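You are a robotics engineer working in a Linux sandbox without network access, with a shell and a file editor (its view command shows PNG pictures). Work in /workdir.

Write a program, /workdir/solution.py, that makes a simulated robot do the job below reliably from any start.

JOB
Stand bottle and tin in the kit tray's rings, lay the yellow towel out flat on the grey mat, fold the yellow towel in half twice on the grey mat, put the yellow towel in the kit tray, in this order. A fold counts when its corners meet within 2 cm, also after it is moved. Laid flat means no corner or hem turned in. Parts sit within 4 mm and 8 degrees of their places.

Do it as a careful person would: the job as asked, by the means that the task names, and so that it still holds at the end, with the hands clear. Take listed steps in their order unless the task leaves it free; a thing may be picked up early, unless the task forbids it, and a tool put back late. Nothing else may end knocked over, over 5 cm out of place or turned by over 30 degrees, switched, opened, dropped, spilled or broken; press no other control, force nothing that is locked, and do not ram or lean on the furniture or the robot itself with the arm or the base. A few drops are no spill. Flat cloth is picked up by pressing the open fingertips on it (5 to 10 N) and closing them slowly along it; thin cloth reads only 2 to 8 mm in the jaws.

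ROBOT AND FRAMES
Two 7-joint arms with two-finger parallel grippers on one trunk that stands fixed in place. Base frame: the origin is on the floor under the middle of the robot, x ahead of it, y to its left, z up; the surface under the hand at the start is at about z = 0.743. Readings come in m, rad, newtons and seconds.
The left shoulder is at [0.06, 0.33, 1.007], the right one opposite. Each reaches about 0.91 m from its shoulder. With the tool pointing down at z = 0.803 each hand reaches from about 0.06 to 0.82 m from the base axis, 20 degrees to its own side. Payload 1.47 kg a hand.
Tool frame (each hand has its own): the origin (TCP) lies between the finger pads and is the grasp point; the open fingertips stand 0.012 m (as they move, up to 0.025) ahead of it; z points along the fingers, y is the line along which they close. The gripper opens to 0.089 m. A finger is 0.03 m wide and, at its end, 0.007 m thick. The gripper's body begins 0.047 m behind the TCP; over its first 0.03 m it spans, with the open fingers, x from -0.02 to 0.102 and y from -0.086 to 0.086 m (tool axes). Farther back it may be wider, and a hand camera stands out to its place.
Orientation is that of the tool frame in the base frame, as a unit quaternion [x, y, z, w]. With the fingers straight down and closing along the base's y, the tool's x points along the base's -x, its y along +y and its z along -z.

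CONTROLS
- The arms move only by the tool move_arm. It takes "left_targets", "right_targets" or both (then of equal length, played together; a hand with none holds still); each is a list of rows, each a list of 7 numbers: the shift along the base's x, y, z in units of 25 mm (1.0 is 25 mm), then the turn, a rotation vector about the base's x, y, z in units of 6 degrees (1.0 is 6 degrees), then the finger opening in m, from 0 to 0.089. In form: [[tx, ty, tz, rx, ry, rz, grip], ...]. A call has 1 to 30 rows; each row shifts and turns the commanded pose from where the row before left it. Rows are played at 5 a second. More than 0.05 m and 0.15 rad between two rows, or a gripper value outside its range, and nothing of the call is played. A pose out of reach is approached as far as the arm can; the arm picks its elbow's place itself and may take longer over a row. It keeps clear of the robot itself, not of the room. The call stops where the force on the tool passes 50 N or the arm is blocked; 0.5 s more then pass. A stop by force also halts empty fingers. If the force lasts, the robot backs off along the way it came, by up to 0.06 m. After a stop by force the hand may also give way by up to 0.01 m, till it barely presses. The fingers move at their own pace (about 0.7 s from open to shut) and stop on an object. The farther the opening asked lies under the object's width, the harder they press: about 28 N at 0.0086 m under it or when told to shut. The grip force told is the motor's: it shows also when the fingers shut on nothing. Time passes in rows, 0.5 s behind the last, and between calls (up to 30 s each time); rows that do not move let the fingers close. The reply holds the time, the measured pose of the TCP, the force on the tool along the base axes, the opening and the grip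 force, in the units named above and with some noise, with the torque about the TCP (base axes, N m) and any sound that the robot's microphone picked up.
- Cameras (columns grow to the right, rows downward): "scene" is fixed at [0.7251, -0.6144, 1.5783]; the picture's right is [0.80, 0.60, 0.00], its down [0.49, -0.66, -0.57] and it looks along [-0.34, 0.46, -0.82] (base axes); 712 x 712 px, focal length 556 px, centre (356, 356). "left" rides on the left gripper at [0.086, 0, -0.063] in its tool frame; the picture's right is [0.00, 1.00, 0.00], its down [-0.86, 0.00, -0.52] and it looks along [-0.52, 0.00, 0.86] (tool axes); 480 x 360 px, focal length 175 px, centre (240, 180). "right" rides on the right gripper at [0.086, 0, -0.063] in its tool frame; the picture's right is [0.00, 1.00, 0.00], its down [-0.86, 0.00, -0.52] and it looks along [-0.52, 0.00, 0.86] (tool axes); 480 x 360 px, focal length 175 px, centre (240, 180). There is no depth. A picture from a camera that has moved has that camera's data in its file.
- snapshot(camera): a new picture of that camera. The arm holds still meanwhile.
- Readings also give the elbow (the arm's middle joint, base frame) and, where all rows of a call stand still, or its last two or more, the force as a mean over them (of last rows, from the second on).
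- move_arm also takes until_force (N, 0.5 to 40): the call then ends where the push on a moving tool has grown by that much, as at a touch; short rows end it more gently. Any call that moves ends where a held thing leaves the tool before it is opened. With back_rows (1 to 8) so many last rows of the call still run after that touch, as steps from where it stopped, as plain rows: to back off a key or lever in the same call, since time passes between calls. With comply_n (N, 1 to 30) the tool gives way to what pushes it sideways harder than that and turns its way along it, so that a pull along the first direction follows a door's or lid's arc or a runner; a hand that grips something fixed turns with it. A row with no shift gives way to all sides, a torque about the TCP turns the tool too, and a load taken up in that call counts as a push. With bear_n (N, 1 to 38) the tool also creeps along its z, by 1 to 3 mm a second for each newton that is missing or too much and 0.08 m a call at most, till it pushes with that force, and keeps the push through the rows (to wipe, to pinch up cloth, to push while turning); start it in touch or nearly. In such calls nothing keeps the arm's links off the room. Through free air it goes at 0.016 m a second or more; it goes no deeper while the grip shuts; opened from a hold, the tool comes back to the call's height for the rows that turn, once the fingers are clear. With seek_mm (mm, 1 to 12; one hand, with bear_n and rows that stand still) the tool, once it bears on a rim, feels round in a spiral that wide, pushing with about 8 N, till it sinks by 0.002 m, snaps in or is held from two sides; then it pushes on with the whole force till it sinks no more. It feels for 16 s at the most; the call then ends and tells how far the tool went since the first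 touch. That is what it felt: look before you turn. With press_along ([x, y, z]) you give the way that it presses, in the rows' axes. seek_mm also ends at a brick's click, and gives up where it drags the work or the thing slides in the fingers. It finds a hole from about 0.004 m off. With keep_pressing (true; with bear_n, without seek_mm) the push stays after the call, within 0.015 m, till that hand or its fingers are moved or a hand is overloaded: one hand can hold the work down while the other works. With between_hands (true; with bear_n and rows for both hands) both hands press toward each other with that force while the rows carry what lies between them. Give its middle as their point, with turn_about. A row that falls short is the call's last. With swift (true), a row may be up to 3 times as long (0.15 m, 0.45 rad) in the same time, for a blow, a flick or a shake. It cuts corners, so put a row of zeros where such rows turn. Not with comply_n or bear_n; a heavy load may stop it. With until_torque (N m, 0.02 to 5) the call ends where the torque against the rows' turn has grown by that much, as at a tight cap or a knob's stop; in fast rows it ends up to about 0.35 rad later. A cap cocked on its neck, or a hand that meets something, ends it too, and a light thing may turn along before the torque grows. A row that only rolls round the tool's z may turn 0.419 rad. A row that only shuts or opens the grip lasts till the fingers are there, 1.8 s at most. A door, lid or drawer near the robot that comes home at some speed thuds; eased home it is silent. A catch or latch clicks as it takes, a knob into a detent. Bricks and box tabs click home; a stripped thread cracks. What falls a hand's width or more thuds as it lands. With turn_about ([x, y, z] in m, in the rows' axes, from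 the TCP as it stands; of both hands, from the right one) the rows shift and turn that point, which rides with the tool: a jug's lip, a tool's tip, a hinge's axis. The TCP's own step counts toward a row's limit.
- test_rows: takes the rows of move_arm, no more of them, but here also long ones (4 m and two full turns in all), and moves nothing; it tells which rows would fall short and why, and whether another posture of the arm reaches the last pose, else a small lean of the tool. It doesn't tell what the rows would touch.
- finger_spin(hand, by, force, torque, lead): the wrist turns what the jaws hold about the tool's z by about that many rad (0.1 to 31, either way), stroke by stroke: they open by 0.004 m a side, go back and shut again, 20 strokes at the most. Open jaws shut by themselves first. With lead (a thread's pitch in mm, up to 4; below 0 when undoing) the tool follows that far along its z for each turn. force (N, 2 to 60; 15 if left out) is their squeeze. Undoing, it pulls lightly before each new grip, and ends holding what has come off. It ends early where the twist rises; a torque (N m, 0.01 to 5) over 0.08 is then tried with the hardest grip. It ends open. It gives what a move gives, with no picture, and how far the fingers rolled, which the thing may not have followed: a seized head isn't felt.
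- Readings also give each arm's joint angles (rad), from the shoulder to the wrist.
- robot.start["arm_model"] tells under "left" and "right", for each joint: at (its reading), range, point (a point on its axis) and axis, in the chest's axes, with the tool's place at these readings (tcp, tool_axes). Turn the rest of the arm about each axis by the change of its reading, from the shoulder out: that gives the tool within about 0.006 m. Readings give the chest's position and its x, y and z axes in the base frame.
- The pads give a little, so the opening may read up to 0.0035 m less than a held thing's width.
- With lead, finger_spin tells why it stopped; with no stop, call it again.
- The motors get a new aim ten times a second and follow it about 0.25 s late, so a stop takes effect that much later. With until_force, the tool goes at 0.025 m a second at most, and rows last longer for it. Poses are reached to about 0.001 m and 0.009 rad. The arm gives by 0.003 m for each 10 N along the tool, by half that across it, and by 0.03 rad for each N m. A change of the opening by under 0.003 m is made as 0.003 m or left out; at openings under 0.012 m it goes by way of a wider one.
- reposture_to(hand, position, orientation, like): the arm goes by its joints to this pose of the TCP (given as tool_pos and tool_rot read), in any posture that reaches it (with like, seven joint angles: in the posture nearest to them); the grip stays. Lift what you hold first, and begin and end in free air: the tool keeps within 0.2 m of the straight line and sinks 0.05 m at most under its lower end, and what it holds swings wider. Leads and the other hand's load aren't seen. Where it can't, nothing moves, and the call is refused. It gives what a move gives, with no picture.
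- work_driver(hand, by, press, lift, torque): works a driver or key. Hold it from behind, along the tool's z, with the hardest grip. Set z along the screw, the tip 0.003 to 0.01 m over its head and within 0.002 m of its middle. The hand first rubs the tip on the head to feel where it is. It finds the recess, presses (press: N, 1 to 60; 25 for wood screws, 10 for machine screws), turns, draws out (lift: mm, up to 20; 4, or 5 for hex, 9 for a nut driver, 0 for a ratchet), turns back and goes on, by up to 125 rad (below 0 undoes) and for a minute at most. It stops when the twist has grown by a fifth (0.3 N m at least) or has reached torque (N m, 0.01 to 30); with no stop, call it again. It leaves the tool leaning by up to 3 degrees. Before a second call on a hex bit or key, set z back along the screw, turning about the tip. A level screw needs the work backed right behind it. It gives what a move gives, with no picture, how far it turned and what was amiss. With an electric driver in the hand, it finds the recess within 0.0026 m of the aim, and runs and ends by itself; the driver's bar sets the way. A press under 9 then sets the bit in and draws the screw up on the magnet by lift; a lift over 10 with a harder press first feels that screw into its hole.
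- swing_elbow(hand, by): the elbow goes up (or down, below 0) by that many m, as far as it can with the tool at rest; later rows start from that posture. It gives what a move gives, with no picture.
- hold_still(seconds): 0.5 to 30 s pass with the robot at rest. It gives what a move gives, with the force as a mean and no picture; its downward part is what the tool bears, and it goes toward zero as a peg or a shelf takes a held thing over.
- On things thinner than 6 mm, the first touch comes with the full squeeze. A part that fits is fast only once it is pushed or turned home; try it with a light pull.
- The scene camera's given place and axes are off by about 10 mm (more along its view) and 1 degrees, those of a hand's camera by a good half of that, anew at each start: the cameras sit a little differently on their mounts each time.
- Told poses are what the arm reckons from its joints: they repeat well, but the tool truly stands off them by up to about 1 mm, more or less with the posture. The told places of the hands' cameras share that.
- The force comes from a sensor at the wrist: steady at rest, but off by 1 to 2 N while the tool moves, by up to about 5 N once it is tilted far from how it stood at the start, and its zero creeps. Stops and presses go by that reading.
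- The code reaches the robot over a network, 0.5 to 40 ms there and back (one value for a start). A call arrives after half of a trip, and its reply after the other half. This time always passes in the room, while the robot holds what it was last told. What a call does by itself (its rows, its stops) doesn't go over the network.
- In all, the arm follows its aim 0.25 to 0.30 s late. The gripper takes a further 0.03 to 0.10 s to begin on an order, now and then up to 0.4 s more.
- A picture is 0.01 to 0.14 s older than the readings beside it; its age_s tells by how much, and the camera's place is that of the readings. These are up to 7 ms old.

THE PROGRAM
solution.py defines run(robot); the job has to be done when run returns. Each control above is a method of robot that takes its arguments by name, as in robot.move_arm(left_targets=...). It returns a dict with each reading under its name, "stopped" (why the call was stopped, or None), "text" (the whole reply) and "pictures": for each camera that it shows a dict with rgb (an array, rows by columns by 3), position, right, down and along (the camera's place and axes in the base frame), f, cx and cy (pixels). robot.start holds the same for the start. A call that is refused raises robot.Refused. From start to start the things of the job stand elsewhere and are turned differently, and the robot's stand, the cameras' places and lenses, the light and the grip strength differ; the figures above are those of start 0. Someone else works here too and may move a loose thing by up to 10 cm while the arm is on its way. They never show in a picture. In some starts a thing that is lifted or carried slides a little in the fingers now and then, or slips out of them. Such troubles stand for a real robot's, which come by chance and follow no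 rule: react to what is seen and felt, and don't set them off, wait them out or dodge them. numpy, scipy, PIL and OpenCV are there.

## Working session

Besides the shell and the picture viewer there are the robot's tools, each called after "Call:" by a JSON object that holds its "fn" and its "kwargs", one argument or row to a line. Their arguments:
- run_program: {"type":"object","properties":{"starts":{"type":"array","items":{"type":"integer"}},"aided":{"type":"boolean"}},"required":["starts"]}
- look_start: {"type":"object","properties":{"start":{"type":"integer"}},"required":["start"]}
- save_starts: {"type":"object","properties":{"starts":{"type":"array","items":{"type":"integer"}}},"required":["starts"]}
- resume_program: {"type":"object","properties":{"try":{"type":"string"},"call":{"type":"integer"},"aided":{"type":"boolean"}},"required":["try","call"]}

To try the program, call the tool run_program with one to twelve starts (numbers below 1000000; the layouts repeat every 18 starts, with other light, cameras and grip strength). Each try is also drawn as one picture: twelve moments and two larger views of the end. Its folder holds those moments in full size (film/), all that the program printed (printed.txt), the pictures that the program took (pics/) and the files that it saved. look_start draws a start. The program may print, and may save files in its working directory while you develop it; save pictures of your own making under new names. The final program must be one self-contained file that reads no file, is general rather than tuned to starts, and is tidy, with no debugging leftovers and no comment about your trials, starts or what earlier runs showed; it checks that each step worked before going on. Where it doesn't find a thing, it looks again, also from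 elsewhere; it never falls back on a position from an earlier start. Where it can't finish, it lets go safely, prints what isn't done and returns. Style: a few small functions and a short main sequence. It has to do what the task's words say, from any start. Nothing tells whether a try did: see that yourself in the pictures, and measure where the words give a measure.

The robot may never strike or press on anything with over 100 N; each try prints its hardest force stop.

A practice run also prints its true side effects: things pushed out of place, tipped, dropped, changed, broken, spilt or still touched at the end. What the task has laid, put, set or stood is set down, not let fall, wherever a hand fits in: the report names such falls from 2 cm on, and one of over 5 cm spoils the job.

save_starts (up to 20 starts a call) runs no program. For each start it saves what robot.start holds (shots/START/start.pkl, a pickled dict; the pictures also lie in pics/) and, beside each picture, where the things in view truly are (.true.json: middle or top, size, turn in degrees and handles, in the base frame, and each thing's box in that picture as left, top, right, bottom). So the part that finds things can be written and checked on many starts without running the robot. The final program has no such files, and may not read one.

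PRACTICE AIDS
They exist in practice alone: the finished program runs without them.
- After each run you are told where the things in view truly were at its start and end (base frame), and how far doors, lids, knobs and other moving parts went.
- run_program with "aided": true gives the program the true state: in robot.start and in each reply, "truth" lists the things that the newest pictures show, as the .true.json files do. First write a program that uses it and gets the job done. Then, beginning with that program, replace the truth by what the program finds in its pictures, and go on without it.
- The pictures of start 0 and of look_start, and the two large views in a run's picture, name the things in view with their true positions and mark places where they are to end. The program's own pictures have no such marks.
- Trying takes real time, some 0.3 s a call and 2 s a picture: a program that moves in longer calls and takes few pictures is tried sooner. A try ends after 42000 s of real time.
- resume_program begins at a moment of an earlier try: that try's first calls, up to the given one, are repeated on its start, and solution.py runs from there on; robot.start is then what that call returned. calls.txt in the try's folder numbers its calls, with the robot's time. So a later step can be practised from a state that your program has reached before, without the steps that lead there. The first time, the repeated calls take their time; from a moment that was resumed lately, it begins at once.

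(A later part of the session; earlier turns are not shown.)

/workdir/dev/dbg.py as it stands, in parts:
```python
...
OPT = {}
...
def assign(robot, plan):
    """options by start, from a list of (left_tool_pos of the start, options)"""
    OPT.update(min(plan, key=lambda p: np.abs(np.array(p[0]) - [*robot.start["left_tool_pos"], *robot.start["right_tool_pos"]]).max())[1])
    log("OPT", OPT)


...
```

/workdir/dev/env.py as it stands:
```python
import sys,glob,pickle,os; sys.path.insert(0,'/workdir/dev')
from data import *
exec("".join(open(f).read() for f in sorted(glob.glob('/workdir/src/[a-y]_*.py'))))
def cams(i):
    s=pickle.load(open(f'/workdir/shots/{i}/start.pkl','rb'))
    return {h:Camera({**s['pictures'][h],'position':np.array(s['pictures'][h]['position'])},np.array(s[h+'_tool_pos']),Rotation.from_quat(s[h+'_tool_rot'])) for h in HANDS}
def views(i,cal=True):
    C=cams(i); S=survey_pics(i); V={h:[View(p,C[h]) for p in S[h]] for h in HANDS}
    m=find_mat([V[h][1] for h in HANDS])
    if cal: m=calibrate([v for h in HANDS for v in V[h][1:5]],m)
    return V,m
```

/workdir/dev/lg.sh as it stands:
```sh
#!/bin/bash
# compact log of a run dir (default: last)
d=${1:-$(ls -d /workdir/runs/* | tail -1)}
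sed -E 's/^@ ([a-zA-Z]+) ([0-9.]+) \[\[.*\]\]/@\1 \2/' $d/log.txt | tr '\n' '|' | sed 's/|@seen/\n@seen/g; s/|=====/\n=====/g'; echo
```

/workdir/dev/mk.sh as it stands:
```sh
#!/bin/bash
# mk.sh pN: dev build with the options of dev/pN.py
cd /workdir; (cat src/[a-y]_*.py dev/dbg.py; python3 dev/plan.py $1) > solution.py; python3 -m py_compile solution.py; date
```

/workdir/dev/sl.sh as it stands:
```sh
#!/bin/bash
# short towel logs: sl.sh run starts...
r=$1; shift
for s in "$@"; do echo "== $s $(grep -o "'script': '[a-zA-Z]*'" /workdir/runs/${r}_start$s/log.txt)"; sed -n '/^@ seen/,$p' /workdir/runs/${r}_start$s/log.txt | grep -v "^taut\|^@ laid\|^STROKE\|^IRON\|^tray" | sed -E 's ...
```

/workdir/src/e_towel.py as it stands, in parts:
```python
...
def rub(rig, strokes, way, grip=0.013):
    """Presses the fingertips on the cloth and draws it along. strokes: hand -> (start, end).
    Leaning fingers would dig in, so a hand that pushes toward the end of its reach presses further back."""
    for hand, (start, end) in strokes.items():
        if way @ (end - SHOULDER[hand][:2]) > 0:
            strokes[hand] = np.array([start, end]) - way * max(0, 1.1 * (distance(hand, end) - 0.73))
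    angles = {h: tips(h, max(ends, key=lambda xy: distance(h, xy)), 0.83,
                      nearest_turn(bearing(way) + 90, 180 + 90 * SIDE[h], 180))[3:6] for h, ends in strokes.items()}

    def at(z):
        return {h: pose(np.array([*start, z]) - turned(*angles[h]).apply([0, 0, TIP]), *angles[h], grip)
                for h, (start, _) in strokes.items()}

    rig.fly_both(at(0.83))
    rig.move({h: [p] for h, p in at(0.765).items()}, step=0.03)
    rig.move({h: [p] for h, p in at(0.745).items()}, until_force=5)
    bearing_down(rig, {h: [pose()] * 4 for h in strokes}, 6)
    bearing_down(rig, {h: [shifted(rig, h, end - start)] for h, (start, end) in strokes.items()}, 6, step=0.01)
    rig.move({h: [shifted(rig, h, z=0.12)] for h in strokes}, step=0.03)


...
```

```bash
cd /workdir; python3 - <<'EOF'
p='dev/dbg.py'; s=open(p).read()
s=s.replace('''    OPT.update(min(plan, key=lambda p: np.abs(np.array(p[0]) - [*robot.start["left_tool_pos"], *robot.start["right_tool_pos"]]).max())[1])
''','''    OPT.update(next((p[1] for p in plan if np.abs(np.array(p[0]) - [*robot.start["left_tool_pos"], *robot.start["right_tool_pos"]]).max() < 0.0006), BASE))
''')
open(p,'w').write(s)
EOF
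sed -i 's/rig.move({h: \[shifted(rig, h, z=0.12)\] for h in strokes}, step=0.03)/rig.move({h: [shifted(rig, h, z=0.09)] for h in strokes}, step=0.03)/' src/e_towel.py
cat > dev/p4.py <<'EOF'
BASE=dict(limit=900)
BY_START={36:dict(fail="fold_along"),37:dict(fail="drag_to_tray"),40:dict(fail="fold_along")}
EOF
dev/mk.sh p4; tail -2 solution.py; cp solution.py sol_088.py
```

```text
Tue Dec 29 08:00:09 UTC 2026
BASE = {'limit': 900}
BY_POSE = [([0.4349, 0.157, 1.0491, 0.4302, -0.1698, 1.0461], {'limit': 900, 'fail': 'fold_along'}), ([0.4677, 0.3069, 0.989, 0.4453, -0.1252, 0.9995], {'limit': 900, 'fail': 'drag_to_tray'}), ([0.331, 0.6248, 1.0414, 0.4492, -0.1106, 1.0492], {'limit': 900, 'fail': 'fold_along'})]
```

Call:
{"fn": "run_program", "kwargs": {
  "starts": [36,37,39,40,42,43,44,45,48,49,50,53],
  "aided": true
}}

```text
start 36: the program ran to its end; ended at 914 s after 570 calls; force stops 0; side effects: none; picture: runs/089_start36/film.png
truly, at the start (base frame, m): polish bottle middle [0.681, 0.111, 0.801], turned -45.0 degrees; wax tin middle [0.585, 0.234, 0.76], turned -76.0 degrees; yellow towel middle [0.304, 0.205, 0.758], its own corners [[0.215, 0.309, 0.759], [0.288, 0.253, 0.741], [0.276, 0.049, 0.744], [0.428, 0.167, 0.741]], 32% lying open; grey mat top [0.395, -0.095, 0.743], turned -90.0 degrees; kit tray top [0.348, -0.413, 0.744], turned -90.0 degrees; kit tray middle [0.381, -0.413, 0.757], turned -90.0 degrees
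truly, at the end (base frame, m): polish bottle middle [0.494, -0.458, 0.805], turned -45.0 degrees; wax tin middle [0.495, -0.357, 0.764], turned -77.0 degrees; yellow towel middle [0.456, -0.099, 0.746], its own corners [[0.315, 0.049, 0.744], [0.553, 0.046, 0.744], [0.53, -0.235, 0.744], [0.316, -0.244, 0.744]], 88% lying open; grey mat top [0.395, -0.095, 0.743], turned -90.0 degrees; kit tray top [0.348, -0.413, 0.744], turned -90.0 degrees; kit tray middle [0.381, -0.413, 0.757], turned -90.0 degrees
Stopped, as the watchdog ended it: the towel is not spread, folded and packed

start 37: the program ran to its end; ended at 923 s after 568 calls; force stops 0; side effects: none; picture: runs/089_start37/film.png
truly, at the start (base frame, m): polish bottle middle [0.513, 0.303, 0.801], turned 86.0 degrees; wax tin middle [0.767, 0.144, 0.76], turned -64.0 degrees; yellow towel middle [0.395, 0.305, 0.756], its own corners [[0.326, 0.399, 0.751], [0.398, 0.33, 0.741], [0.296, 0.213, 0.741], [0.468, 0.221, 0.741]], 26% lying open; grey mat top [0.445, -0.045, 0.743], turned -90.0 degrees; kit tray top [0.398, -0.363, 0.744], turned -90.0 degrees; kit tray middle [0.431, -0.363, 0.757], turned -90.0 degrees
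truly, at the end (base frame, m): polish bottle middle [0.545, -0.407, 0.805], turned 84.0 degrees; wax tin middle [0.544, -0.306, 0.764], turned -62.0 degrees; yellow towel middle [0.507, -0.035, 0.747], its own corners [[0.365, -0.175, 0.744], [0.614, -0.184, 0.744], [0.628, 0.105, 0.744], [0.365, 0.097, 0.744]], 83% lying open; grey mat top [0.445, -0.045, 0.743], turned -90.0 degrees; kit tray top [0.398, -0.363, 0.744], turned -90.0 degrees; kit tray middle [0.431, -0.363, 0.757], turned -90.0 degrees
Stopped, as the watchdog ended it: the towel is not spread, folded and packed

start 39: the program ran to its end; ended at 626 s after 415 calls; force stops 0; side effects: none; picture: runs/089_start39/film.png
truly, at the start (base frame, m): polish bottle middle [0.846, -0.016, 0.801], turned 137.0 degrees; wax tin middle [0.715, 0.279, 0.76], turned -62.0 degrees; yellow towel middle [0.551, 0.187, 0.758], its own corners [[0.512, 0.303, 0.741], [0.544, 0.19, 0.741], [0.454, 0.096, 0.741], [0.655, 0.164, 0.741]], 31% lying open; grey mat top [0.595, -0.145, 0.743], turned -90.0 degrees; kit tray top [0.548, -0.463, 0.744], turned -90.0 degrees; kit tray middle [0.581, -0.463, 0.757], turned -90.0 degrees
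truly, at the end (base frame, m): polish bottle middle [0.695, -0.507, 0.805], turned 137.0 degrees; wax tin middle [0.694, -0.407, 0.764], turned -62.0 degrees; yellow towel middle [0.542, -0.457, 0.748], its own corners [[0.466, -0.394, 0.747], [0.468, -0.393, 0.749], [0.464, -0.399, 0.745], [0.465, -0.393, 0.745]], 26% lying open; grey mat top [0.595, -0.145, 0.743], turned -90.0 degrees; kit tray top [0.548, -0.463, 0.744], turned -90.0 degrees; kit tray middle [0.581, -0.463, 0.757], turned -90.0 degrees

start 40: the program ran to its end; ended at 922 s after 557 calls; force stops 0; side effects: none; picture: runs/089_start40/film.png
truly, at the start (base frame, m): polish bottle middle [0.745, 0.207, 0.801], turned 35.0 degrees; wax tin middle [0.651, 0.274, 0.76], turned -24.0 degrees; yellow towel middle [0.459, 0.233, 0.76], its own corners [[0.39, 0.332, 0.745], [0.451, 0.253, 0.741], [0.365, 0.117, 0.745], [0.566, 0.243, 0.741]], 32% lying open; grey mat top [0.545, -0.045, 0.743], turned -90.0 degrees; kit tray top [0.498, -0.363, 0.744], turned -90.0 degrees; kit tray middle [0.531, -0.363, 0.757], turned -90.0 degrees
truly, at the end (base frame, m): polish bottle middle [0.638, -0.407, 0.805], turned 34.0 degrees; wax tin middle [0.636, -0.306, 0.764], turned -24.0 degrees; yellow towel middle [0.381, -0.044, 0.749], its own corners [[0.383, 0.105, 0.745], [0.376, 0.1, 0.744], [0.377, -0.194, 0.746], [0.381, -0.176, 0.744]], 33% lying open; grey mat top [0.545, -0.045, 0.743], turned -90.0 degrees; kit tray top [0.492, -0.362, 0.744], turned -90.0 degrees; kit tray middle [0.524, -0.362, 0.757], turned -90.0 degrees
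Stopped, as the watchdog ended it: the towel is not spread, folded and packed

start 42: the program ran to its end; ended at 441 s after 318 calls; force stops 0; side effects: none; picture: runs/089_start42/film.png
truly, at the start (base frame, m): polish bottle middle [0.773, 0.082, 0.801], turned -170.0 degrees; wax tin middle [0.69, 0.185, 0.76], turned 98.0 degrees; yellow towel middle [0.523, 0.149, 0.757], its own corners [[0.465, 0.263, 0.752], [0.515, 0.179, 0.741], [0.451, 0.023, 0.778], [0.638, 0.136, 0.741]], 32% lying open; grey mat top [0.595, -0.145, 0.743], turned -90.0 degrees; kit tray top [0.548, -0.463, 0.744], turned -90.0 degrees; kit tray middle [0.581, -0.463, 0.757], turned -90.0 degrees
truly, at the end (base frame, m): polish bottle middle [0.688, -0.507, 0.805], turned -167.0 degrees; wax tin middle [0.691, -0.408, 0.764], turned 103.0 degrees; yellow towel middle [0.543, -0.454, 0.748], its own corners [[0.472, -0.383, 0.748], [0.473, -0.389, 0.745], [0.475, -0.386, 0.746], [0.473, -0.382, 0.747]], 26% lying open; grey mat top [0.595, -0.145, 0.743], turned -90.0 degrees; kit tray top [0.544, -0.46, 0.744], turned -90.0 degrees; kit tray middle [0.577, -0.461, 0.757], turned -90.0 degrees

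start 43: the program ran to its end; ended at 916 s after 563 calls; force stops 0; side effects: none; picture: runs/089_start43/film.png
truly, at the start (base frame, m): polish bottle middle [0.748, 0.154, 0.801], turned 49.0 degrees; wax tin middle [0.687, 0.246, 0.76], turned 42.0 degrees; yellow towel middle [0.399, 0.289, 0.759], its own corners [[0.367, 0.412, 0.746], [0.408, 0.316, 0.741], [0.297, 0.175, 0.746], [0.462, 0.195, 0.741]], 28% lying open; grey mat top [0.495, 0.005, 0.743], turned -90.0 degrees; kit tray top [0.448, -0.313, 0.744], turned -90.0 degrees; kit tray middle [0.481, -0.313, 0.757], turned -90.0 degrees
truly, at the end (base frame, m): polish bottle middle [0.588, -0.356, 0.805], turned 49.0 degrees; wax tin middle [0.585, -0.257, 0.764], turned 41.0 degrees; yellow towel middle [0.492, 0.003, 0.746], its own corners [[0.34, 0.146, 0.744], [0.357, -0.151, 0.744], [0.605, -0.143, 0.744], [0.636, 0.152, 0.744]], 94% lying open; grey mat top [0.495, 0.005, 0.743], turned -90.0 degrees; kit tray top [0.442, -0.312, 0.744], turned -90.0 degrees; kit tray middle [0.474, -0.312, 0.757], turned -90.0 degrees
Stopped, as the watchdog ended it: the towel is not spread, folded and packed

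start 44: the program ran to its end; ended at 923 s after 587 calls; force stops 3, the hardest at 50 N; side effects: none; picture: runs/089_start44/film.png
truly, at the start (base frame, m): polish bottle middle [0.78, 0.053, 0.801], turned -105.0 degrees; wax tin middle [0.73, 0.181, 0.76], turned 85.0 degrees; yellow towel middle [0.362, 0.205, 0.757], its own corners [[0.356, 0.321, 0.744], [0.374, 0.238, 0.741], [0.232, 0.171, 0.74], [0.422, 0.088, 0.746]], 30% lying open; grey mat top [0.445, -0.045, 0.743], turned -90.0 degrees; kit tray top [0.398, -0.363, 0.744], turned -90.0 degrees; kit tray middle [0.431, -0.363, 0.757], turned -90.0 degrees
truly, at the end (base frame, m): polish bottle middle [0.54, -0.392, 0.805], turned -104.0 degrees; wax tin middle [0.541, -0.292, 0.764], turned 84.0 degrees; yellow towel middle [0.38, -0.034, 0.746], its own corners [[0.301, 0.085, 0.752], [0.283, -0.183, 0.744], [0.528, -0.176, 0.744], [0.512, 0.12, 0.744]], 86% lying open; grey mat top [0.445, -0.045, 0.743], turned -90.0 degrees; kit tray top [0.395, -0.347, 0.744], turned -90.0 degrees; kit tray middle [0.428, -0.347, 0.757], turned -90.0 degrees
Stopped, as the watchdog ended it: the towel is not spread, folded and packed

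start 45: the program ran to its end; ended at 494 s after 341 calls; force stops 0; side effects: none; picture: runs/089_start45/film.png
truly, at the start (base frame, m): polish bottle middle [0.6, 0.387, 0.801], turned -93.0 degrees; wax tin middle [0.655, 0.301, 0.76], turned -116.0 degrees; yellow towel middle [0.461, 0.377, 0.756], its own corners [[0.405, 0.49, 0.752], [0.448, 0.403, 0.741], [0.35, 0.267, 0.741], [0.557, 0.338, 0.742]], 34% lying open; grey mat top [0.495, 0.055, 0.743], turned -90.0 degrees; kit tray top [0.448, -0.263, 0.744], turned -90.0 degrees; kit tray middle [0.48, -0.263, 0.757], turned -90.0 degrees
truly, at the end (base frame, m): polish bottle middle [0.594, -0.307, 0.805], turned -93.0 degrees; wax tin middle [0.593, -0.207, 0.764], turned -116.0 degrees; yellow towel middle [0.448, -0.257, 0.748], its own corners [[0.376, -0.186, 0.755], [0.38, -0.188, 0.756], [0.377, -0.193, 0.745], [0.376, -0.187, 0.746]], 26% lying open; grey mat top [0.495, 0.055, 0.743], turned -90.0 degrees; kit tray top [0.448, -0.263, 0.744], turned -90.0 degrees; kit tray middle [0.481, -0.263, 0.757], turned -90.0 degrees

start 48: the program ran to its end; ended at 524 s after 334 calls; force stops 0; side effects: none; picture: runs/089_start48/film.png
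truly, at the start (base frame, m): polish bottle middle [0.717, 0.183, 0.801], turned 164.0 degrees; wax tin middle [0.698, 0.354, 0.76], turned 144.0 degrees; yellow towel middle [0.529, 0.176, 0.76], its own corners [[0.486, 0.283, 0.741], [0.521, 0.201, 0.741], [0.41, 0.086, 0.744], [0.65, 0.162, 0.741]], 33% lying open; grey mat top [0.545, -0.095, 0.743], turned -90.0 degrees; kit tray top [0.498, -0.413, 0.744], turned -90.0 degrees; kit tray middle [0.531, -0.413, 0.757], turned -90.0 degrees
truly, at the end (base frame, m): polish bottle middle [0.642, -0.452, 0.805], turned 169.0 degrees; wax tin middle [0.641, -0.354, 0.764], turned 146.0 degrees; yellow towel middle [0.496, -0.405, 0.748], its own corners [[0.425, -0.335, 0.753], [0.429, -0.337, 0.745], [0.431, -0.332, 0.745], [0.429, -0.332, 0.752]], 27% lying open; grey mat top [0.545, -0.095, 0.743], turned -90.0 degrees; kit tray top [0.497, -0.411, 0.744], turned -89.0 degrees; kit tray middle [0.529, -0.411, 0.757], turned -89.0 degrees

start 49: the program ran to its end; ended at 526 s after 365 calls; force stops 0; side effects: none; picture: runs/089_start49/film.png
truly, at the start (base frame, m): polish bottle middle [0.902, 0.147, 0.801], turned -110.0 degrees; wax tin middle [0.752, 0.169, 0.76], turned -151.0 degrees; yellow towel middle [0.511, 0.231, 0.756], its own corners [[0.504, 0.349, 0.789], [0.527, 0.265, 0.741], [0.372, 0.21, 0.732], [0.567, 0.102, 0.742]], 33% lying open; grey mat top [0.595, -0.095, 0.743], turned -90.0 degrees; kit tray top [0.548, -0.413, 0.744], turned -90.0 degrees; kit tray middle [0.581, -0.413, 0.757], turned -90.0 degrees
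truly, at the end (base frame, m): polish bottle middle [0.693, -0.458, 0.805], turned -110.0 degrees; wax tin middle [0.693, -0.359, 0.764], turned -146.0 degrees; yellow towel middle [0.548, -0.41, 0.748], its own corners [[0.478, -0.338, 0.746], [0.481, -0.339, 0.748], [0.479, -0.338, 0.75], [0.478, -0.343, 0.745]], 25% lying open; grey mat top [0.595, -0.095, 0.743], turned -90.0 degrees; kit tray top [0.548, -0.413, 0.744], turned -90.0 degrees; kit tray middle [0.581, -0.413, 0.757], turned -90.0 degrees

start 50: the program ran to its end; ended at 482 s after 395 calls; force stops 0; side effects: none; picture: runs/089_start50/film.png
truly, at the start (base frame, m): polish bottle middle [0.532, 0.326, 0.801], turned -108.0 degrees; wax tin middle [0.679, 0.166, 0.76], turned -47.0 degrees; yellow towel middle [0.368, 0.257, 0.757], its own corners [[0.331, 0.376, 0.743], [0.381, 0.284, 0.741], [0.254, 0.172, 0.741], [0.443, 0.156, 0.741]], 29% lying open; grey mat top [0.445, -0.095, 0.743], turned -90.0 degrees; kit tray top [0.398, -0.413, 0.744], turned -90.0 degrees; kit tray middle [0.431, -0.413, 0.757], turned -90.0 degrees
truly, at the end (base frame, m): polish bottle middle [0.364, -0.126, 0.804], turned -108.0 degrees; wax tin middle [0.538, -0.081, 0.763], turned -49.0 degrees; yellow towel middle [0.368, 0.257, 0.757], its own corners [[0.331, 0.376, 0.743], [0.381, 0.284, 0.741], [0.254, 0.172, 0.741], [0.443, 0.156, 0.741]], 29% lying open; grey mat top [0.445, -0.095, 0.743], turned -90.0 degrees; kit tray top [0.398, -0.413, 0.744], turned -90.0 degrees; kit tray middle [0.431, -0.413, 0.757], turned -90.0 degrees
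Stopped, as the tin is not in its ring: bottle and tin are not both in their rings; the towel is not spread, folded and packed

start 53: the program ran to its end; ended at 539 s after 374 calls; force stops 0; side effects: none; picture: runs/089_start53/film.png
truly, at the start (base frame, m): polish bottle middle [0.719, 0.126, 0.801], turned 88.0 degrees; wax tin middle [0.582, 0.261, 0.76], turned -32.0 degrees; yellow towel middle [0.407, 0.225, 0.756], its own corners [[0.384, 0.348, 0.741], [0.406, 0.247, 0.741], [0.276, 0.139, 0.734], [0.525, 0.157, 0.742]], 37% lying open; grey mat top [0.495, -0.095, 0.743], turned -90.0 degrees; kit tray top [0.448, -0.413, 0.744], turned -90.0 degrees; kit tray middle [0.481, -0.413, 0.757], turned -90.0 degrees
truly, at the end (base frame, m): polish bottle middle [0.594, -0.457, 0.805], turned 88.0 degrees; wax tin middle [0.594, -0.358, 0.764], turned -34.0 degrees; yellow towel middle [0.449, -0.407, 0.748], its own corners [[0.378, -0.336, 0.749], [0.379, -0.339, 0.745], [0.379, -0.337, 0.747], [0.38, -0.334, 0.748]], 26% lying open; grey mat top [0.495, -0.095, 0.743], turned -90.0 degrees; kit tray top [0.448, -0.413, 0.744], turned -90.0 degrees; kit tray middle [0.481, -0.413, 0.757], turned -90.0 degrees
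```

```bash
cd /workdir; W=420 dev/sl.sh 089 36 37 39 40 42 43
```

```text
== 36 
@seen 191.8 .32 .809 10:93|[.3058 .2032 .1144 .1598] .0265 [.0164 .0158 .0006 .0265] [-.0696 .2882] 4.8|SHAKE 1|.0029|a.8487|.0024
@seen 249.5 .85 .759 |[.2964 .2612 .294 .2563] .0082 [.0082 .005 .0012 .0026] [.0589 .0071] -.9094
@seen 274.3 1. .751 |[.2953 .2996 .3017 .2958] .006 [.0031 .0057 .006 .0017] [.0048 -.0003] -.5277
===== fold_across|[[left .0036] [right .0024]]|gaps .0024 .0024|gaps .0024 .0024|@RESULT 311.6 .51 .753 21:9 30:7|neat? [.2984 .1478 .2962 .1485] .0063 True
===== fold_along|short .0115|short .0018|short -.0003|.0041 .0041|gaps .0036 .0041|gaps .0036 .0041|@RESULT 361.8 .26 .759 10:9 20:5 21:6 30:4 31:5 32:2|neat? [.1517 .1459 .1521 .1511] .0084 True
@seen 364.0 .26 .759 10:9 20:5 21:6 30:4 31:5 32:2|[.1521 .148 .1525 .1529] .0081 [.0081 .0023 .0051 .0048] [.0095 -.0372] -.0611|PULL|.0053
@seen 402.2 .26 .784 21:84 30:15|[.2385 .0985 .2588 .0965] .0228 [.0228 .0166 .0076 .02] [-.0194 .0153] 9.0|SHAKE -1|.|LEFT|.0029|a3.4|.0012
@seen 454.6 .4 .783 30:34|[.2578 .1539 .1908 .2454] .0411 [.036 .0026 .0411 .011] [-.0686 -.0055] 4.0|SHAKE 1|.0043|a1.848|.0031
@seen 515.4 .83 .766 |[.2988 .258 .2789 .2581] .0089 [.0089 .0052 .0012 .0047] [.0577 -.0022] -.1382
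@seen 540.1 .95 .758 |[.294 .283 .2929 .2998] .0135 [.0021 .0003 .0061 .0036] [.0065 -.0015] .0199|SHAKE -1|.0024|a.9659|.0024
@seen 597.0 .92 .758 |[.3001 .2688 .2957 .2689] .006 [.0014 .0013 .006 .0008] [-.0508 -.0004] .1762
@seen 620.3 1. .75 |[.3002 .298 .2966 .2982] .0066 [.0036 .0005 .0035 .0066] [-.006 -.0004] -.3546
===== fold_across|[[left .0036] [right .0024]]|gaps .0024 .0024|gaps .0024 .0024|@RESULT 658.7 .51 .755 10:2 32:2|neat? [.299 .1509 .2994 .1512] .0071 True
===== fold_along|short .0115|short .002|short -.0002|.0043 .0041|gaps .0036 .0024|gaps .0048 .0031|@RESULT 708.4 .25 .761 10:2 20:5 21:4 30:13 31:14 32:12|neat? [.1528 .1454 .1509 .1535] .0073 True
===== drag_to_tray|nip .0019 [.4125 -.1918 .7705]|nip .0036 [.4122 -.1821 .7705]|@RESULT 741.8 .27 .768 10:17 20:18 21:8 30:6 31:19 32:17|neat? [.1701 .1508 .1536 .1534] .01 True
@seen 743.9 .27 .768 10:17 20:18 21:8 30:6 31:19 32:17|[.1724 .1528 .1545 .1546] .0112 [.0095 .0042 .0051 .0112] [-.0417 -.3096] -3.7|PULL|.0043
@seen 779.3 .48 .77 32:61|[.3198 .1651 .271 .1556] .0601 [.0025 .011 .0045 .0601] [-.0021 .0094] -.0483|SHAKE -1|.0024|a3.3|.0036
@seen 832.2 .86 .77 |[.2847 .2705 .2974 .2617] .0146 [.0004 .0035 .0146 .0131] [-.055 .0121] 1.912
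@seen 857.5 .96 .761 |[.293 .2875 .2942 .2976] .0145 [.0038 .0015 .0052 .0145] [-.0142 .0052] -1.652|SHAKE 1|.0024|a1.664|.0041|TROUBLE the watchdog ended it|
== 37 
@seen 219.3 .26 .795 |[.2315 .1846 .1456 .0744] .0464 [.0308 .0132 .0076 .0052] [-.0433 .3291] -2.6|SHAKE 1|.0043|.|LEFT|.|MEET
@seen 276.3 .44 .794 |[.2458 .2167 .2829 .0738] .0366 [.007 .0366 .0026 .0004] [.0113 .3451] 31.8|SHAKE -1|.0023|a.7733|.0032
@seen 346.7 .49 .764 31:33|[.4049 .1576 .1641 .1925] .0688 [.0189 .0004 .0011 .0046] [-.1157 -.0134] -4.4|SHAKE 1|.0016|a3.6|.0049
@seen 402.2 .95 .756 |[.2775 .2944 .3047 .2825] .0211 [.0009 .0184 .0211 .0013] [.0526 .0329] -4.0
@seen 427.7 .97 .762 |[.2929 .2941 .2896 .2942] .0128 [.0016 .0128 .0096 .0012] [.006 .0048] 1.79|CORNER
@seen 452.6 .99 .755 |[.2989 .2931 .2932 .2991] .0156 [.003 .0156 .0102 .0017] [-.0079 .0177] 1.3|CORNER
@seen 477.1 .97 .752 |[.2949 .2949 .2912 .2974] .0135 [.004 .0135 .0105 .0019] [-.0299 .036] .933|CENTRE
@seen 502.7 .98 .752 |[.299 .2933 .2961 .2937] .0061 [.0029 .0053 .0057 .0031] [-.0075 .015] -1.735
===== fold_across|[[left .0023] [right .0036]]|gaps .0023 .0023|gaps .0023 .0023|@RESULT 541.8 .52 .754 10:6 32:1|neat? [.299 .1472 .2955 .1504] .0054 True
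===== fold_along|short .0115|short .0017|short -.0004|.0043 .0043|gaps .004 .0043|gaps .004 .0043|@RESULT 593.5 .26 .759 10:5 20:13 21:16 30:11 31:14 32:5|neat? [.1472 .1495 .1564 .1489] .0047 True
===== drag_to_tray|nip .0043 [.4061 -.1402 .7706]|@RESULT 618.8 .26 .762 10:5 20:15 21:18 30:14 31:17 32:7|neat? [.1499 .15 .1559 .1502] .0039 True
@seen 621.0 .26 .762 10:5 20:15 21:18 30:14 31:17 32:7|[.1519 .1522 .1564 .1511] .0046 [.0046 .0023 .0037 .0033] [-.0468 -.3142] 1.414|PULL|.0049
@seen 658.0 .38 .774 10:25 32:38|[.2289 .1555 .2728 .1179] .0186 [.0018 .0058 .0141 .0186] [.0054 .0015] 21.6|SHAKE -1|.0043|a1.524|.0029
@seen 721.3 .36 .779 10:23|[.1934 .2589 .168 .0868] .0677 [.0305 .0114 .0102 .0023] [-.1187 .0049] 26.1|SHAKE 1|.0036|a3.2|.0072
@seen 784.5 .49 .774 10:67|[.2679 .2774 .1791 .1772] .0271 [.0097 .0136 .0002 .0271] [.1302 .0128] -46.0|SHAKE -1|.0049|a.7055|.0049
@seen 843.4 .74 .768 |[.2617 .2634 .2328 .2698] .0086 [.0071 .003 .0086 .0015] [-.0531 -.0029] -.3376|SHAKE 1|.0032|a1.939|.0079|TROUBLE the watchdog ended it|
== 39 
@seen 184.2 .31 .801 |[.2534 .1334 .1443 .17] .0374 [.0215 .0002 .0374 .0045] [-.032 .3035] -15.1|SHAKE 1|.0035|a1.08|.0035
@seen 251.5 .85 .76 |[.3001 .2555 .2982 .257] .0076 [.0058 .002 .0011 .0037] [.0632 .0037] -2.4
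@seen 276.9 .99 .755 |[.2948 .2876 .3016 .3004] .0073 [.0033 .0037 .0062 .0012] [.0041 .0007] .5487|SHAKE -1|.0023|a1.057|.0035
@seen 328.9 .92 .758 |[.3004 .2719 .2954 .2715] .0054 [.0012 .0054 .0038 .0003] [-.0505 -.0011] .4717
@seen 356.2 .98 .756 |[.3018 .3028 .2974 .2597] .0234 [.0052 .0042 .0029 .0011] [-.0172 -.0023] .6008|SHAKE -1|REF|.0031|a1.304|.0035
@seen 414.4 .92 .76 |[.2975 .2722 .2985 .2732] .0046 [.0017 .0039 .0039 .001] [-.0496 -.0011] -.1118
@seen 440.2 .97 .758 |[.3019 .29 .296 .2718] .0076 [.0033 .0028 .0021 .0006] [-.023 -.0026] .8254|SHAKE 1|.0023|a.8069|.0023
@seen 490.3 .91 .767 |[.2983 .2758 .3 .2701] .0069 [.0043 .0018 .0024 .0028] [.0534 .0016] .1837
@seen 515.4 1. .749 |[.2977 .2991 .2996 .299] .0052 [.0022 .0032 .0052 .0036] [.0121 .0017] -.1691
===== fold_across|[[left .0023] [right .0023]]|gaps .0023 .0023|gaps .0023 .0023|@RESULT 551.4 .53 .754 10:4 32:3|neat? [.3008 .1491 .2963 .1491] .0054 True
===== fold_along|short .0115|short .0018|short -.0001|.0055 .0051|gaps .0027 .0031|gaps .0031 .0035|@RESULT 599.9 .27 .76 10:3 20:10 21:13 30:2 31:4 32:10|neat? [.1527 .149 .1527 .1495] .0072 True
===== drag_to_tray|nip .0059 [.5627 -.2409 .7739]|@RESULT 624.1 .26 .759 10:3 20:5 21:8 30:2 31:5 32:6|neat? [.1564 .1498 .1516 .1515] .0082 True|
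== 40 
@seen 204.1 .32 .803 10:99|[.2497 .1616 .1445 .1499] .0398 [.0313 .0032 .0235 .0014] [-.0725 .2431] -.2994|SHAKE 1|.004|a1.843|.0019
@seen 258.9 .81 .773 |[.2934 .3195 .32 .184] .0431 [.0085 .0431 .0048 .0017] [.0829 .055] -22.9|SHAKE -1|.0024|a1.676|.0036
@seen 311.9 .91 .758 |[.3001 .2698 .2922 .2669] .0051 [.0005 .0051 .0024 .0015] [-.0504 -.0007] -1.084
@seen 336.3 .98 .756 |[.3018 .299 .2937 .2828] .005 [.0042 .0007 .0006 .003] [-.0139 -.0025] 1.227|SHAKE 1|.0036|a.7483|.0048
@seen 395.8 .92 .757 |[.2985 .2718 .2986 .2732] .0052 [.0021 .0003 .0008 .0035] [.0518 .0013] -.7875
@seen 420.6 1. .757 |[.2977 .2838 .3008 .2934] .0062 [.002 .0017 .0053 .0028] [.0054 -.001] -.3679|SHAKE -1|.0043|a1.174|.0048
@seen 482.6 .9 .759 |[.2986 .2694 .2981 .2684] .0049 [.0009 .0043 .0049 .0005] [-.0475 -.0028] -.0528
@seen 507.2 1. .748 |[.2999 .2989 .2951 .2976] .0041 [.0041 .003 .0033 .0039] [-.0062 -.0017] .4656
===== fold_across|[[left .0056] [right .0024]]|gaps .0024 .0024|gaps .0024 .0024|@RESULT 547.0 .52 .758 21:1 30:14|neat? [.3046 .1469 .2902 .1508] .0064 True
===== fold_along|short .0115|short .0012|short -.|.004 .0043|gaps .004 .0043|gaps .0043 .0043|@RESULT 594.9 .26 .762 10:10 20:7 21:4 30:1 31:9 32:5|neat? [.1534 .1488 .1525 .1499] .0059 True
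@seen 597.1 .26 .762 10:10 20:7 21:4 30:1 31:9 32:5|[.1542 .151 .1522 .151] .0071 [.0071 .0017 .0026 .0055] [-.0442 -.0383] .815|PULL|.0053
@seen 634.5 .33 .783 21:70 30:35|[.2172 .1354 .2741 .1156] .0244 [.0159 .0098 .0067 .0137] [-.0192 -.0075] 24.5|SHAKE -1|.0072|a1.257|.|.0036
@seen 704.5 .5 .768 21:40 30:37|[.286 .1591 .3258 .1364] .0281 [.0013 .0281 .0208 .0007] [-.1239 .0369] 10.5|SHAKE 1|.0115|a1.684|.004
@seen 758.1 .56 .771 30:49|[.1481 .1783 .3827 .2455] .0418 [.0009 .0321 .0211 .0009] [.1011 -.017] 4.0|SHAKE -1|.0036|a4.7|.|LEFT|.0032
@seen 827.2 .87 .758 |[.2921 .2726 .2967 .2521] .0059 [.0048 .0059 .0049 .0014] [-.0533 .0063] 3.3
@seen 853.2 1. .758 |[.2974 .2976 .2952 .2927] .0088 [.0088 .0038 .0003 .0079] [-.0016 -.0011] .2182|CORNER
@seen 877.3 .98 .753 |[.2925 .2931 .2952 .2921] .0068 [.0068 .0022 .0005 .0039] [.0129 .0108] .274
===== fold_across|[[left .0043] [right .0043]]|TROUBLE the watchdog ended it|
== 42 
@seen 239.2 .32 .801 10:98|[.28 .1483 .1219 .165] .0236 [.0236 .0011 .0036 .0057] [-.0584 .2564] -13.1|SHAKE 1|.0048|a1.539|.0024|FAR
@seen 308.3 .88 .761 |[.287 .308 .3115 .2204] .0229 [.0049 .0229 .0005 .003] [.0696 .0253] -12.9
@seen 332.8 .99 .749 |[.2964 .2948 .2989 .2951] .0068 [.0031 .0068 .0058 .0009] [.0086 -.0046] -1.323
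===== fold_across|[[left .0024] [right .0024]]|gaps .0024 .0024|gaps .0024 .0024|@RESULT 366.4 .51 .753 21:4 30:4|neat? [.2979 .1477 .2979 .1481] .0054 True
===== fold_along|short .0115|short .0016|short -.0006|.0048 .0048|MEET|gaps .0027 .0044|gaps .0032 .0044|@RESULT 415.1 .26 .763 10:14 20:6 21:8 30:1 31:14 32:6|neat? [.1467 .1464 .1541 .1499] .0069 True
===== drag_to_tray|nip .0044 [.5546 -.2438 .7707]|@RESULT 438.2 .26 .758 10:6 20:4 21:3 30:1 31:7 32:4|neat? [.1517 .1495 .1542 .1504] .004 True|
== 43 
@seen 204.3 .28 .809 |[.2603 .1745 .1386 .1017] .03 [.0143 .0154 .0047 .0013] [-.093 .259] -13.6|SHAKE 1|.0027|a.9185|.0027
@seen 267.1 .9 .757 |[.293 .274 .2998 .2697] .0064 [.0064 .0048 .0019 .0007] [.0511 .0024] -.4066
@seen 292.1 1. .748 |[.2984 .298 .2996 .298] .0087 [.0035 .0087 .003 .0017] [.013 .0005] .1137|CORNER
@seen 317.4 1. .75 |[.3004 .2932 .2949 .2968] .0094 [.0041 .0094 .002 .0025] [-.0025 .0149] -.5847|CORNER
@seen 341.2 .98 .751 |[.2972 .296 .293 .2961] .0103 [.0047 .0103 .002 .0003] [-.02 .0328] -.7785|CENTRE
@seen 364.8 .97 .755 |[.296 .2864 .295 .2962] .007 [.0027 .0033 .0046 .0035] [-.0007 .0125] -3.5|SHAKE -1|.0057|a.9692|.0043
@seen 422.3 .84 .758 |[.2985 .2369 .3003 .2511] .0054 [.0004 .003 .0035 .0019] [-.0599 -.0065] -2.5
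@seen 450.5 .93 .758 |[.3021 .2741 .293 .2742] .0078 [.0078 .0032 .0025 .0043] [.021 .0011] -.6785|SHAKE 1|.|.0019|a1.306|.0051
@seen 518.9 .84 .766 |[.3004 .2569 .2951 .2563] .0132 [.0075 .0132 .0072 .0045] [.0541 .0101] -2.4
@seen 544.9 1. .751 |[.2952 .2985 .3014 .2892] .0053 [.003 .0053 .0051 .0024] [-.006 -.0006] -.4295
===== fold_across|[[left .0051] [right .0041]]|gaps .0024 .0024|gaps .0024 .0024|@RESULT 584.1 .5 .761 21:3 30:29|neat? [.3016 .1529 .2935 .1388] .0078 True
===== fold_along|short .0115|short .0078|short -.0006|.0032 .0049|@RESULT 624.9 .46 .77 21:14 30:32|neat? [.2848 .1468 .2728 .1351] .0078 False
@seen 628.5 .46 .77 21:14 30:32|[.2863 .1471 .2766 .1369] .0094 [.007 .0007 .0024 .006] [-.0359 -.0018] 2.4|SHAKE -1|.0027|a5.1|.0043
@seen 688.4 .88 .767 |[.2931 .2542 .3007 .2706] .0102 [.0029 .008 .0048 .0003] [-.0518 -.0118] -2.9
@seen 715.0 .99 .758 |[.2992 .2834 .2982 .3011] .0137 [.0097 .0003 .0045 .0025] [-.0113 .0036] -3.4|SHAKE 1|.0035|a1.263|.0051
@seen 769.0 .92 .759 |[.2993 .2714 .2962 .2717] .0107 [.0107 .001 .0026 .0033] [.0504 -.0009] .3194
@seen 793.3 .96 .75 |[.2954 .284 .3014 .2854] .0061 [.0061 .0024 .0039 .0016] [.0048 .0009] -.0594|SHAKE -1|.0049|a1.388|.0024
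@seen 849.5 .91 .759 |[.296 .2702 .3011 .2703] .0053 [.0018 .0053 .0031 .0001] [-.0489 .001] -.2191
@seen 876.6 1. .759 |[.3007 .2864 .2952 .2916] .0156 [.0052 .0003 .0006 .0044] [-.0145 .0005] -.2659|SHAKE 1|.0049|a.9975|TROUBLE the watchdog ended it|
```

```bash
cd /workdir; W=420 dev/sl.sh 089 44 45 48 49 53; cut -c1-170 runs/089_start50/log.txt | head -70
```

```text
== 44 
@seen 198.3 .3 .797 10:84|[.2431 .232 .1194 .0944] .0501 [.0395 .0042 .0033 .0051] [-.0824 .2218] -28.2|SHAKE -1|.0024|a1.934|.0036
@seen 249.1 .84 .775 |[.2755 .2633 .2623 .2853] .0091 [.0008 .0006 .0063 .0007] [-.0539 -.0035] .0895
@seen 272.8 .96 .757 |[.2949 .2944 .2918 .2941] .0347 [.0029 .0017 .0347 .005] [-.0182 -.0004] 4.1|SHAKE 1|.0036|a.8779|.0024
@seen 324.6 .92 .757 |[.2962 .2733 .3 .2702] .0123 [.0042 .0001 .0016 .0123] [.0511 -.001] .399
@seen 349.6 1. .754 |[.2961 .2951 .3004 .2918] .0086 [.0027 .0056 .0023 .0086] [.0119 .0001] .4122|CORNER|   !! stop 362.6 stopped in row 4 (left hand): the force on the tool passed its limit at 50 N (the readings are from after the stop); the commanded pose is now the mea
@seen 372.2 .98 .76 |[.2988 .3009 .3004 .2904] .014 [.0034 .0059 .0072 .014] [.0264 -.0144] .1067|CORNER|   !! stop 385.3 stopped in row 4 (left hand): the force on the tool passed its limit at 50 N (the readings are from after the stop); the commanded pose is now the mea
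@seen 395.1 1. .762 |[.2986 .2993 .2995 .2895] .0142 [.0031 .0083 .0041 .0142] [.0372 -.0245] .1007|CENTRE
@seen 418.4 .99 .752 |[.2921 .2977 .3014 .2995] .0115 [.0011 .0054 .0039 .0115] [.0115 -.013] -2.5|CORNER|   !! stop 431.6 stopped in row 3 (left hand): the force on the tool passed its limit at 50 N (the readings are from after the stop); the commanded pose is now the mea
@seen 442.9 1. .756 |[.2999 .2968 .2984 .2953] .0135 [.0028 .0045 .0059 .0135] [.0249 -.0283] -1.537|SHAKE -1|.0024|MEET|a1.172|.0031|MEET
@seen 494.5 .9 .757 |[.2998 .2715 .2967 .2679] .0114 [.0024 .0053 .0114 .0009] [-.049 -.0042] -.585
@seen 517.2 .96 .752 |[.2993 .2821 .2957 .2853] .0126 [.0062 .001 .0126 .0018] [-.0032 -.0007] .3645|SHAKE 1|.0036|a1.664|.0089|LEFT
@seen 568.1 .31 .765 31:45 32:69|[.139 .3195 .153 .2087] .0527 [.006 .0527 .0066 .0296] [.0327 .0943] 12.7|SHAKE -1|.0089|a2.3|.0036
@seen 621.7 .66 .774 |[.2678 .1773 .278 .257] .015 [.015 .0091 .0023 .0022] [-.087 -.0279] -17.0|SHAKE 1|.0029|a1.524|.0024
@seen 664.7 .83 .768 |[.2674 .2735 .2869 .2665] .0073 [.0063 .0023 .0029 .0016] [.0533 .0018] -.1054
@seen 689.8 .87 .768 |[.2753 .2524 .2872 .2972] .0267 [.0052 .0039 .0087 .0137] [-.0041 .0082] 2.4|SHAKE -1|.0024|a2.1|.0072
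@seen 745.3 .87 .77 |[.2865 .2543 .2994 .2779] .0236 [.0018 .0063 .0047 .0236] [-.061 .0029] -.4818
@seen 768.0 .97 .758 |[.2947 .2876 .2951 .2861] .017 [.0076 .0028 .001 .017] [-.0128 .0015] -.0284|SHAKE 1|.0043|a1.401|.0036
@seen 824.4 .89 .758 |[.2854 .2723 .3028 .2722] .0109 [.007 .0003 .0015 .0109] [.0528 -.0003] 1.637
@seen 849.0 .96 .757 |[.2898 .2881 .3023 .2814] .0103 [.0045 . .0026 .0103] [.015 -.0005] -.5574|SHAKE -1|.0053|a1.14|.0029|TROUBLE the watchdog ended it|
== 45 
@seen 190.5 .34 .802 10:97|[.2481 .1726 .1553 .1153] .0506 [.0224 .0028 .0181 .0017] [-.0247 .2873] -10.5|SHAKE 1|.0031|a1.513|.0019
@seen 245.1 .56 .775 30:80|[.2747 .2583 .2031 .2113] .0679 [.0068 .0004 .0019 .0679] [.0905 .0485] -27.7|SHAKE -1|.006|a1.475|.0024
@seen 299.4 .8 .772 |[.292 .2839 .263 .2435] .0424 [.0424 .0002 .003 .0034] [-.0529 -.0048] 7.7|SHAKE 1|.0031|a.746|.0036
@seen 361.4 .9 .758 |[.294 .2723 .2975 .2705] .005 [.005 .0023 .001 .0039] [.052 .0019] -.5477
@seen 386.5 1. .75 |[.2978 .2994 .2985 .2961] .0049 [.0049 .003 .0041 .0028] [.0083 .0009] -.0474
===== fold_across|[[left .0024] [right .0024]]|gaps .0024 .0024|gaps .0024 .0024|@RESULT 419.3 .53 .755 10:4 32:3|neat? [.2976 .149 .2981 .149] .0038 True
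===== fold_along|short .0115|short -.0003|.0036 .0036|gaps .0036 .0031|gaps .0041 .0036|@RESULT 466.7 .25 .762 10:5 20:11 21:10 30:8 31:8 32:5|neat? [.1506 .149 .1538 .1486] .009 True
===== drag_to_tray|nip .0055 [.4578 -.0404 .7708]|@RESULT 489.9 .26 .76 10:4 20:12 21:12 30:9 31:10 32:6|neat? [.1556 .1511 .1537 .151] .0058 True|
== 48 
@seen 210.1 .33 .806 10:89|[.266 .1927 .1637 .1361] .0619 [.045 .0049 .0465 .0017] [.003 .2376] -5.5|SHAKE 1|.0024|a1.446|.0015|LEFT
@seen 266.2 .44 .775 10:32|[.2715 .2974 .3592 .753] .388 [.0008 .0295 .388 .0631] [.1368 .0594] -9.1|SHAKE -1|.0071|a2.8|.0044
@seen 324.7 .56 .77 10:26|[.199 .3245 .3437 .2473] .1152 [.0536 .0088 .1152 .0011] [-.1131 .0015] 56.6|SHAKE 1|.0053|a1.498|.0024
@seen 380.0 .9 .759 |[.2962 .2684 .2924 .2758] .0094 [.0092 .004 .0004 .0071] [.051 .0015] .784
@seen 407.4 1. .754 |[.2957 .2924 .2986 .2994] .0064 [.004 .0055 .0038 .004] [.012 .0005] .2514
===== fold_across|[[left .0065] [right .0056]]|gaps .0024 .0024|gaps .0024 .0024|@RESULT 446.8 .51 .756 21:5 30:3|neat? [.3001 .1478 .2955 .1509] .0064 True
===== fold_along|short .0115|short .0008|.0048 .0056|gaps .0041 .0036|gaps .0024 .0041|@RESULT 498.2 .26 .761 10:9 20:12 21:9 30:9 31:13 32:8|neat? [.1582 .1463 .1526 .1557] .0093 True
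===== drag_to_tray|nip .0048 [.5082 -.191 .7713]|@RESULT 521.1 .27 .759 10:9 20:10 21:5 30:5 31:8 32:7|neat? [.1543 .1498 .1543 .1554] .0062 True|
== 49 
@seen 240.4 .33 .801 10:99|[.2551 .2582 .1196 .084] .0749 [.0481 .0154 .0005 .0065] [-.0853 .2896] -36.6|SHAKE -1|.0023|a.9793|.0076
@seen 299.1 .87 .764 |[.2869 .2755 .298 .257] .0061 [.0037 .0047 .0052 .0013] [-.0526 .001] 1.162
@seen 325.9 .91 .76 |[.2884 .2852 .2976 .262] .0074 [.0045 .0042 .0005 .001] [-.0222 -.0091] 5.0|SHAKE 1|.0036|a.8042|.0043|FAR
@seen 385.9 .9 .769 |[.2957 .2731 .2984 .2728] .0068 [.0029 .0006 .0006 .0027] [.0535 .0034] -.9122
@seen 410.7 1. .751 |[.2952 .297 .3004 .297] .0039 [.0004 .0035 .0036 .0006] [.0155 -.0007] -.6455
===== fold_across|[[left .0023] [right .0026]]|gaps .0023 .0026|gaps .0023 .0026|@RESULT 449.6 .53 .753 21:5 30:3|neat? [.2981 .1454 .2974 .1513] .0058 True
===== fold_along|short .0115|short .002|short -.0004|.004 .0043|gaps .0036 .0043|gaps .0033 .0043|@RESULT 497.9 .26 .763 10:3 20:12 21:9 30:10 31:12 32:17|neat? [.1538 .1473 .1513 .152] .0068 True
===== drag_to_tray|nip .0043 [.5615 -.1932 .7703]|@RESULT 523.6 .25 .758 10:3 20:4 21:3 30:5 31:5 32:7|neat? [.1538 .1508 .1538 .1496] .0059 True|
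== 53 
@seen 184.0 .37 .797 |[.2469 .1664 .1408 .179] .0409 [.0148 .0013 .0244 .0025] [-.0849 .2816] -29.7|SHAKE 1|.0032|a2.3|.0029
@seen 245.3 .86 .759 |[.2963 .2644 .2937 .254] .0099 [.0089 .0014 .0013 .0019] [.0605 .0016] .3064
@seen 270.4 1. .75 |[.2958 .298 .2986 .298] .0046 [.0039 .0046 .0037 .0013] [.005 .0003] .2721
===== fold_across|[[left .0029] [right .0024]]|gaps .0029 .0024|gaps .0029 .0024|@RESULT 307.1 .53 .753 21:6 30:3|neat? [.2972 .1463 .2972 .1516] .0061 True
===== fold_along|short .0115|short .0005|LEFT|.0036 .|@RESULT 342.4 .48 .763 21:7 30:3|neat? [.2679 .1486 .2836 .1432] .0064 False
@seen 344.5 .48 .763 21:7 30:3|[.2701 .1504 .2858 .1443] .0064 [.0016 .0045 .0052 .0004] [-.0337 .0015] .9278|SHAKE -1|.0043|a.6913|.004
@seen 406.6 .91 .759 |[.3022 .2713 .2907 .2709] .004 [.0007 .0035 .004 .0004] [-.0505 -.0006] -.0902
@seen 429.7 1. .748 |[.3021 .2975 .2944 .2993] .0049 [.0049 .0016 .0029 .0047] [-.0068 -.0002] .1201
===== fold_across|[[left .004] [right .0036]]|gaps .0024 .0024|gaps .0024 .0024|@RESULT 467.1 .53 .753 21:2 30:3|neat? [.298 .1493 .298 .1492] .0047 True
===== fold_along|short .0115|short .002|short -.0001|.0036 .0036|gaps .0036 .0036|gaps .004 .0036|@RESULT 510.9 .25 .76 10:11 20:6 21:5 30:1 31:10 32:5|neat? [.1527 .1494 .1526 .1502] .0051 True
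===== drag_to_tray|nip .0043 [.4569 -.1918 .7705]|@RESULT 535.9 .26 .758 10:5 20:2 21:2 30:3 31:5 32:3|neat? [.1531 .1509 .1531 .1506] .0054 True|
OPT {'limit': 900}
mat [.4452 -.096] -.0311 [[.398 -.413 .744] -90.0]
located bottle left [.5329 .3254] None [true [.532 .326] .74 0]
  gripped .0423 [true [.532 .326] .74 0]
  carried True [true [.365 -.126] .764 0]
  lowered [-.0004 -.001 .004]
located bottle right [.3619 -.1282] None [true [.364 -.126] .743 0]
tray [.3989 -.4136 .] [[.398 -.413 .744] -90.0]
located tin left [.6786 .1655] None [true [.679 .166] .74 0]
  gripped .0548 [true [.679 .167] .74 0]
  carried True [true [.537 -.065] .765 1]
  lowered [-.0001 -.0003 .0024]
located tin right [.5343 -.0669] None [true [.535 -.065] .743 0]
  gripped .042 [true [.447 -.07] .743 0]
tray [.3992 -.4145 .] [[.398 -.413 .744] -90.0]
located tin right [.446 -.0711] None [true [.447 -.07] .743 0]
  gripped .0548 [true [.447 -.072] .743 0]
  carried True [true [.537 -.067] .79 0]
  lowered [.0003 -. -.0005]
located tin right [.5359 -.0673] None [true [.537 -.066] .743 0]
  gripped .0548 [true [.537 -.067] .743 0]
  carried True [true [.459 -.361] .79 1]
  slid 3 9702
  carried True [true [.537 -.068] .789 0]
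  lowered [.0012 . .0001]
tray [.3998 -.4142 .] [[.398 -.413 .744] -90.0]
located tin right [.5371 -.0689] None [true [.538 -.068] .743 0]
  gripped .0548 [true [.538 -.068] .743 0]
  carried True [true [.46 -.361] .788 0]
ring [.5436 -.3589] .2833
  slid 3 9548
  carried True [true [.539 -.069] .789 0]
  lowered [-.0002 .0002 .0009]
tray [.3991 -.4145 .] [[.398 -.413 .744] -90.0]
located tin right [.5376 -.0699] None [true [.538 -.069] .743 0]
  gripped .0548 [true [.538 -.07] .743 0]
  carried True [true [.457 -.36] .79 0]
  slid 1 9612
  carried True [true [.538 -.07] .788 0]
  lowered [.0006 .0002 .0004]
tray [.3993 -.4148 .] [[.398 -.413 .744] -90.0]
located tin right [.5375 -.0712] None [true [.538 -.07] .743 0]
  gripped .0548 [true [.538 -.071] .743 0]
  carried True [true [.458 -.362] .789 1]
  slid 1 9650
  carried True [true [.539 -.072] .79 0]
  lowered [-.0003 .0005 .]
tray [.3992 -.4147 .] [[.398 -.413 .744] -90.0]
located tin right [.5375 -.0722] None [true [.538 -.071] .743 0]
  gripped .0548 [true [.538 -.072] .743 0]
  carried True [true [.459 -.361] .79 0]
ring [.5423 -.3588] .2833
  slid 4 9762
  carried True [true [.538 -.072] .79 0]
  lowered [.0004 -. -.0003]
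tray [.3993 -.4134 .] [[.398 -.413 .744] -90.0]
located tin right [.5382 -.0738] None [true [.539 -.072] .743 0]
  gripped .0548 [true [.538 -.073] .743 0]
  carried True [true [.459 -.359] .791 0]
ring [.5433 -.3591] .25
  slid 0 9811
  carried True [true [.54 -.074] .79 1]
  lowered [.0003 .0003 -.0007]
tray [.3989 -.4138 .] [[.398 -.413 .744] -90.0]
located tin right [.5384 -.0747] None [true [.539 -.074] .743 0]
  gripped .0548 [true [.539 -.074] .743 0]
  carried True [true [.458 -.36] .788 0]
ring [.5437 -.3588] .2667
  slid 3 9565
  carried True [true [.539 -.075] .79 0]
```

```bash
cd /workdir; cat dev/setup.py; ls runs/089_start50/pics | head -80 | tr '\n' ' '; grep -h "^ring" runs/089_start*/log.txt | awk '{print $NF}' | tr '\n' ' '
```

```text
exec(open('/workdir/dev/env.py').read())
def log(*a): pass
def setup(d):
    """views of a run with tint and calibration"""
    i=int(d.split('start')[-1]); C=cams(i%18)
    fs=sorted([f for f in glob.glob(d+'/pics/*.png') if 'scene' not in f],key=lambda f:int(os.path.basename(f).split('_')[0]))
    V=[View(load(f),C['left' if 'left' in os.path.basename(f) else 'right']) for f in fs]
    m=find_mat(V[2:4]); m=calibrate(V[2:12],m)
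    return V,Table(m)
np.set_printoptions(suppress=True,precision=4,linewidth=170)
000_left.json 000_left.png 000_right.json 000_right.png 000_scene.json 000_scene.png 003_left.json 003_left.png 007_right.json 007_right.png 013_left.json 013_left.png 015_left.json 015_left.png 018_left.json 018_left.png 020_left.json 020_left.png 027_right.json 027_right.png 030_right.json 030_right.png 032_right.json 032_right.png 035_right.json 035_right.png 036_scene.json 036_scene.png 043_left.json 043_left.png 047_left.json 047_left.png 050_left.json 050_left.png 051_scene.json 051_scene.png 057_scene.json 057_scene.png 059_scene.json 059_scene.png 068_right.json 068_right.png 072_right.json 072_right.png 073_scene.json 073_scene.png 076_right.json 076_right.png 077_scene.json 077_scene.png 083_left.json 083_left.png 086_left.json 086_left.png 087_scene.json 087_scene.png 093_scene.json 093_scene.png 095_scene.json 095_scene.png 104_right.json 104_right.png 107_right.json 107_right.png 108_scene.json 108_scene.png 114_scene.json 114_scene.png 119_right.json 119_right.png 120_scene.json 120_scene.png 123_right.json 123_right.png 126_right.json 126_right.png 127_scene.json 127_scene.png 133_scene.json 133_scene.png .55 .35 .55 .5 .3333 .4333 .55 .4833 .55 .5833 .55 .4167 .45 .4333 .5333 .4 .4167 .3833 .5667 .4167 .2833 .2833 .25 .2667 .2833 .4167 .5167 
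```

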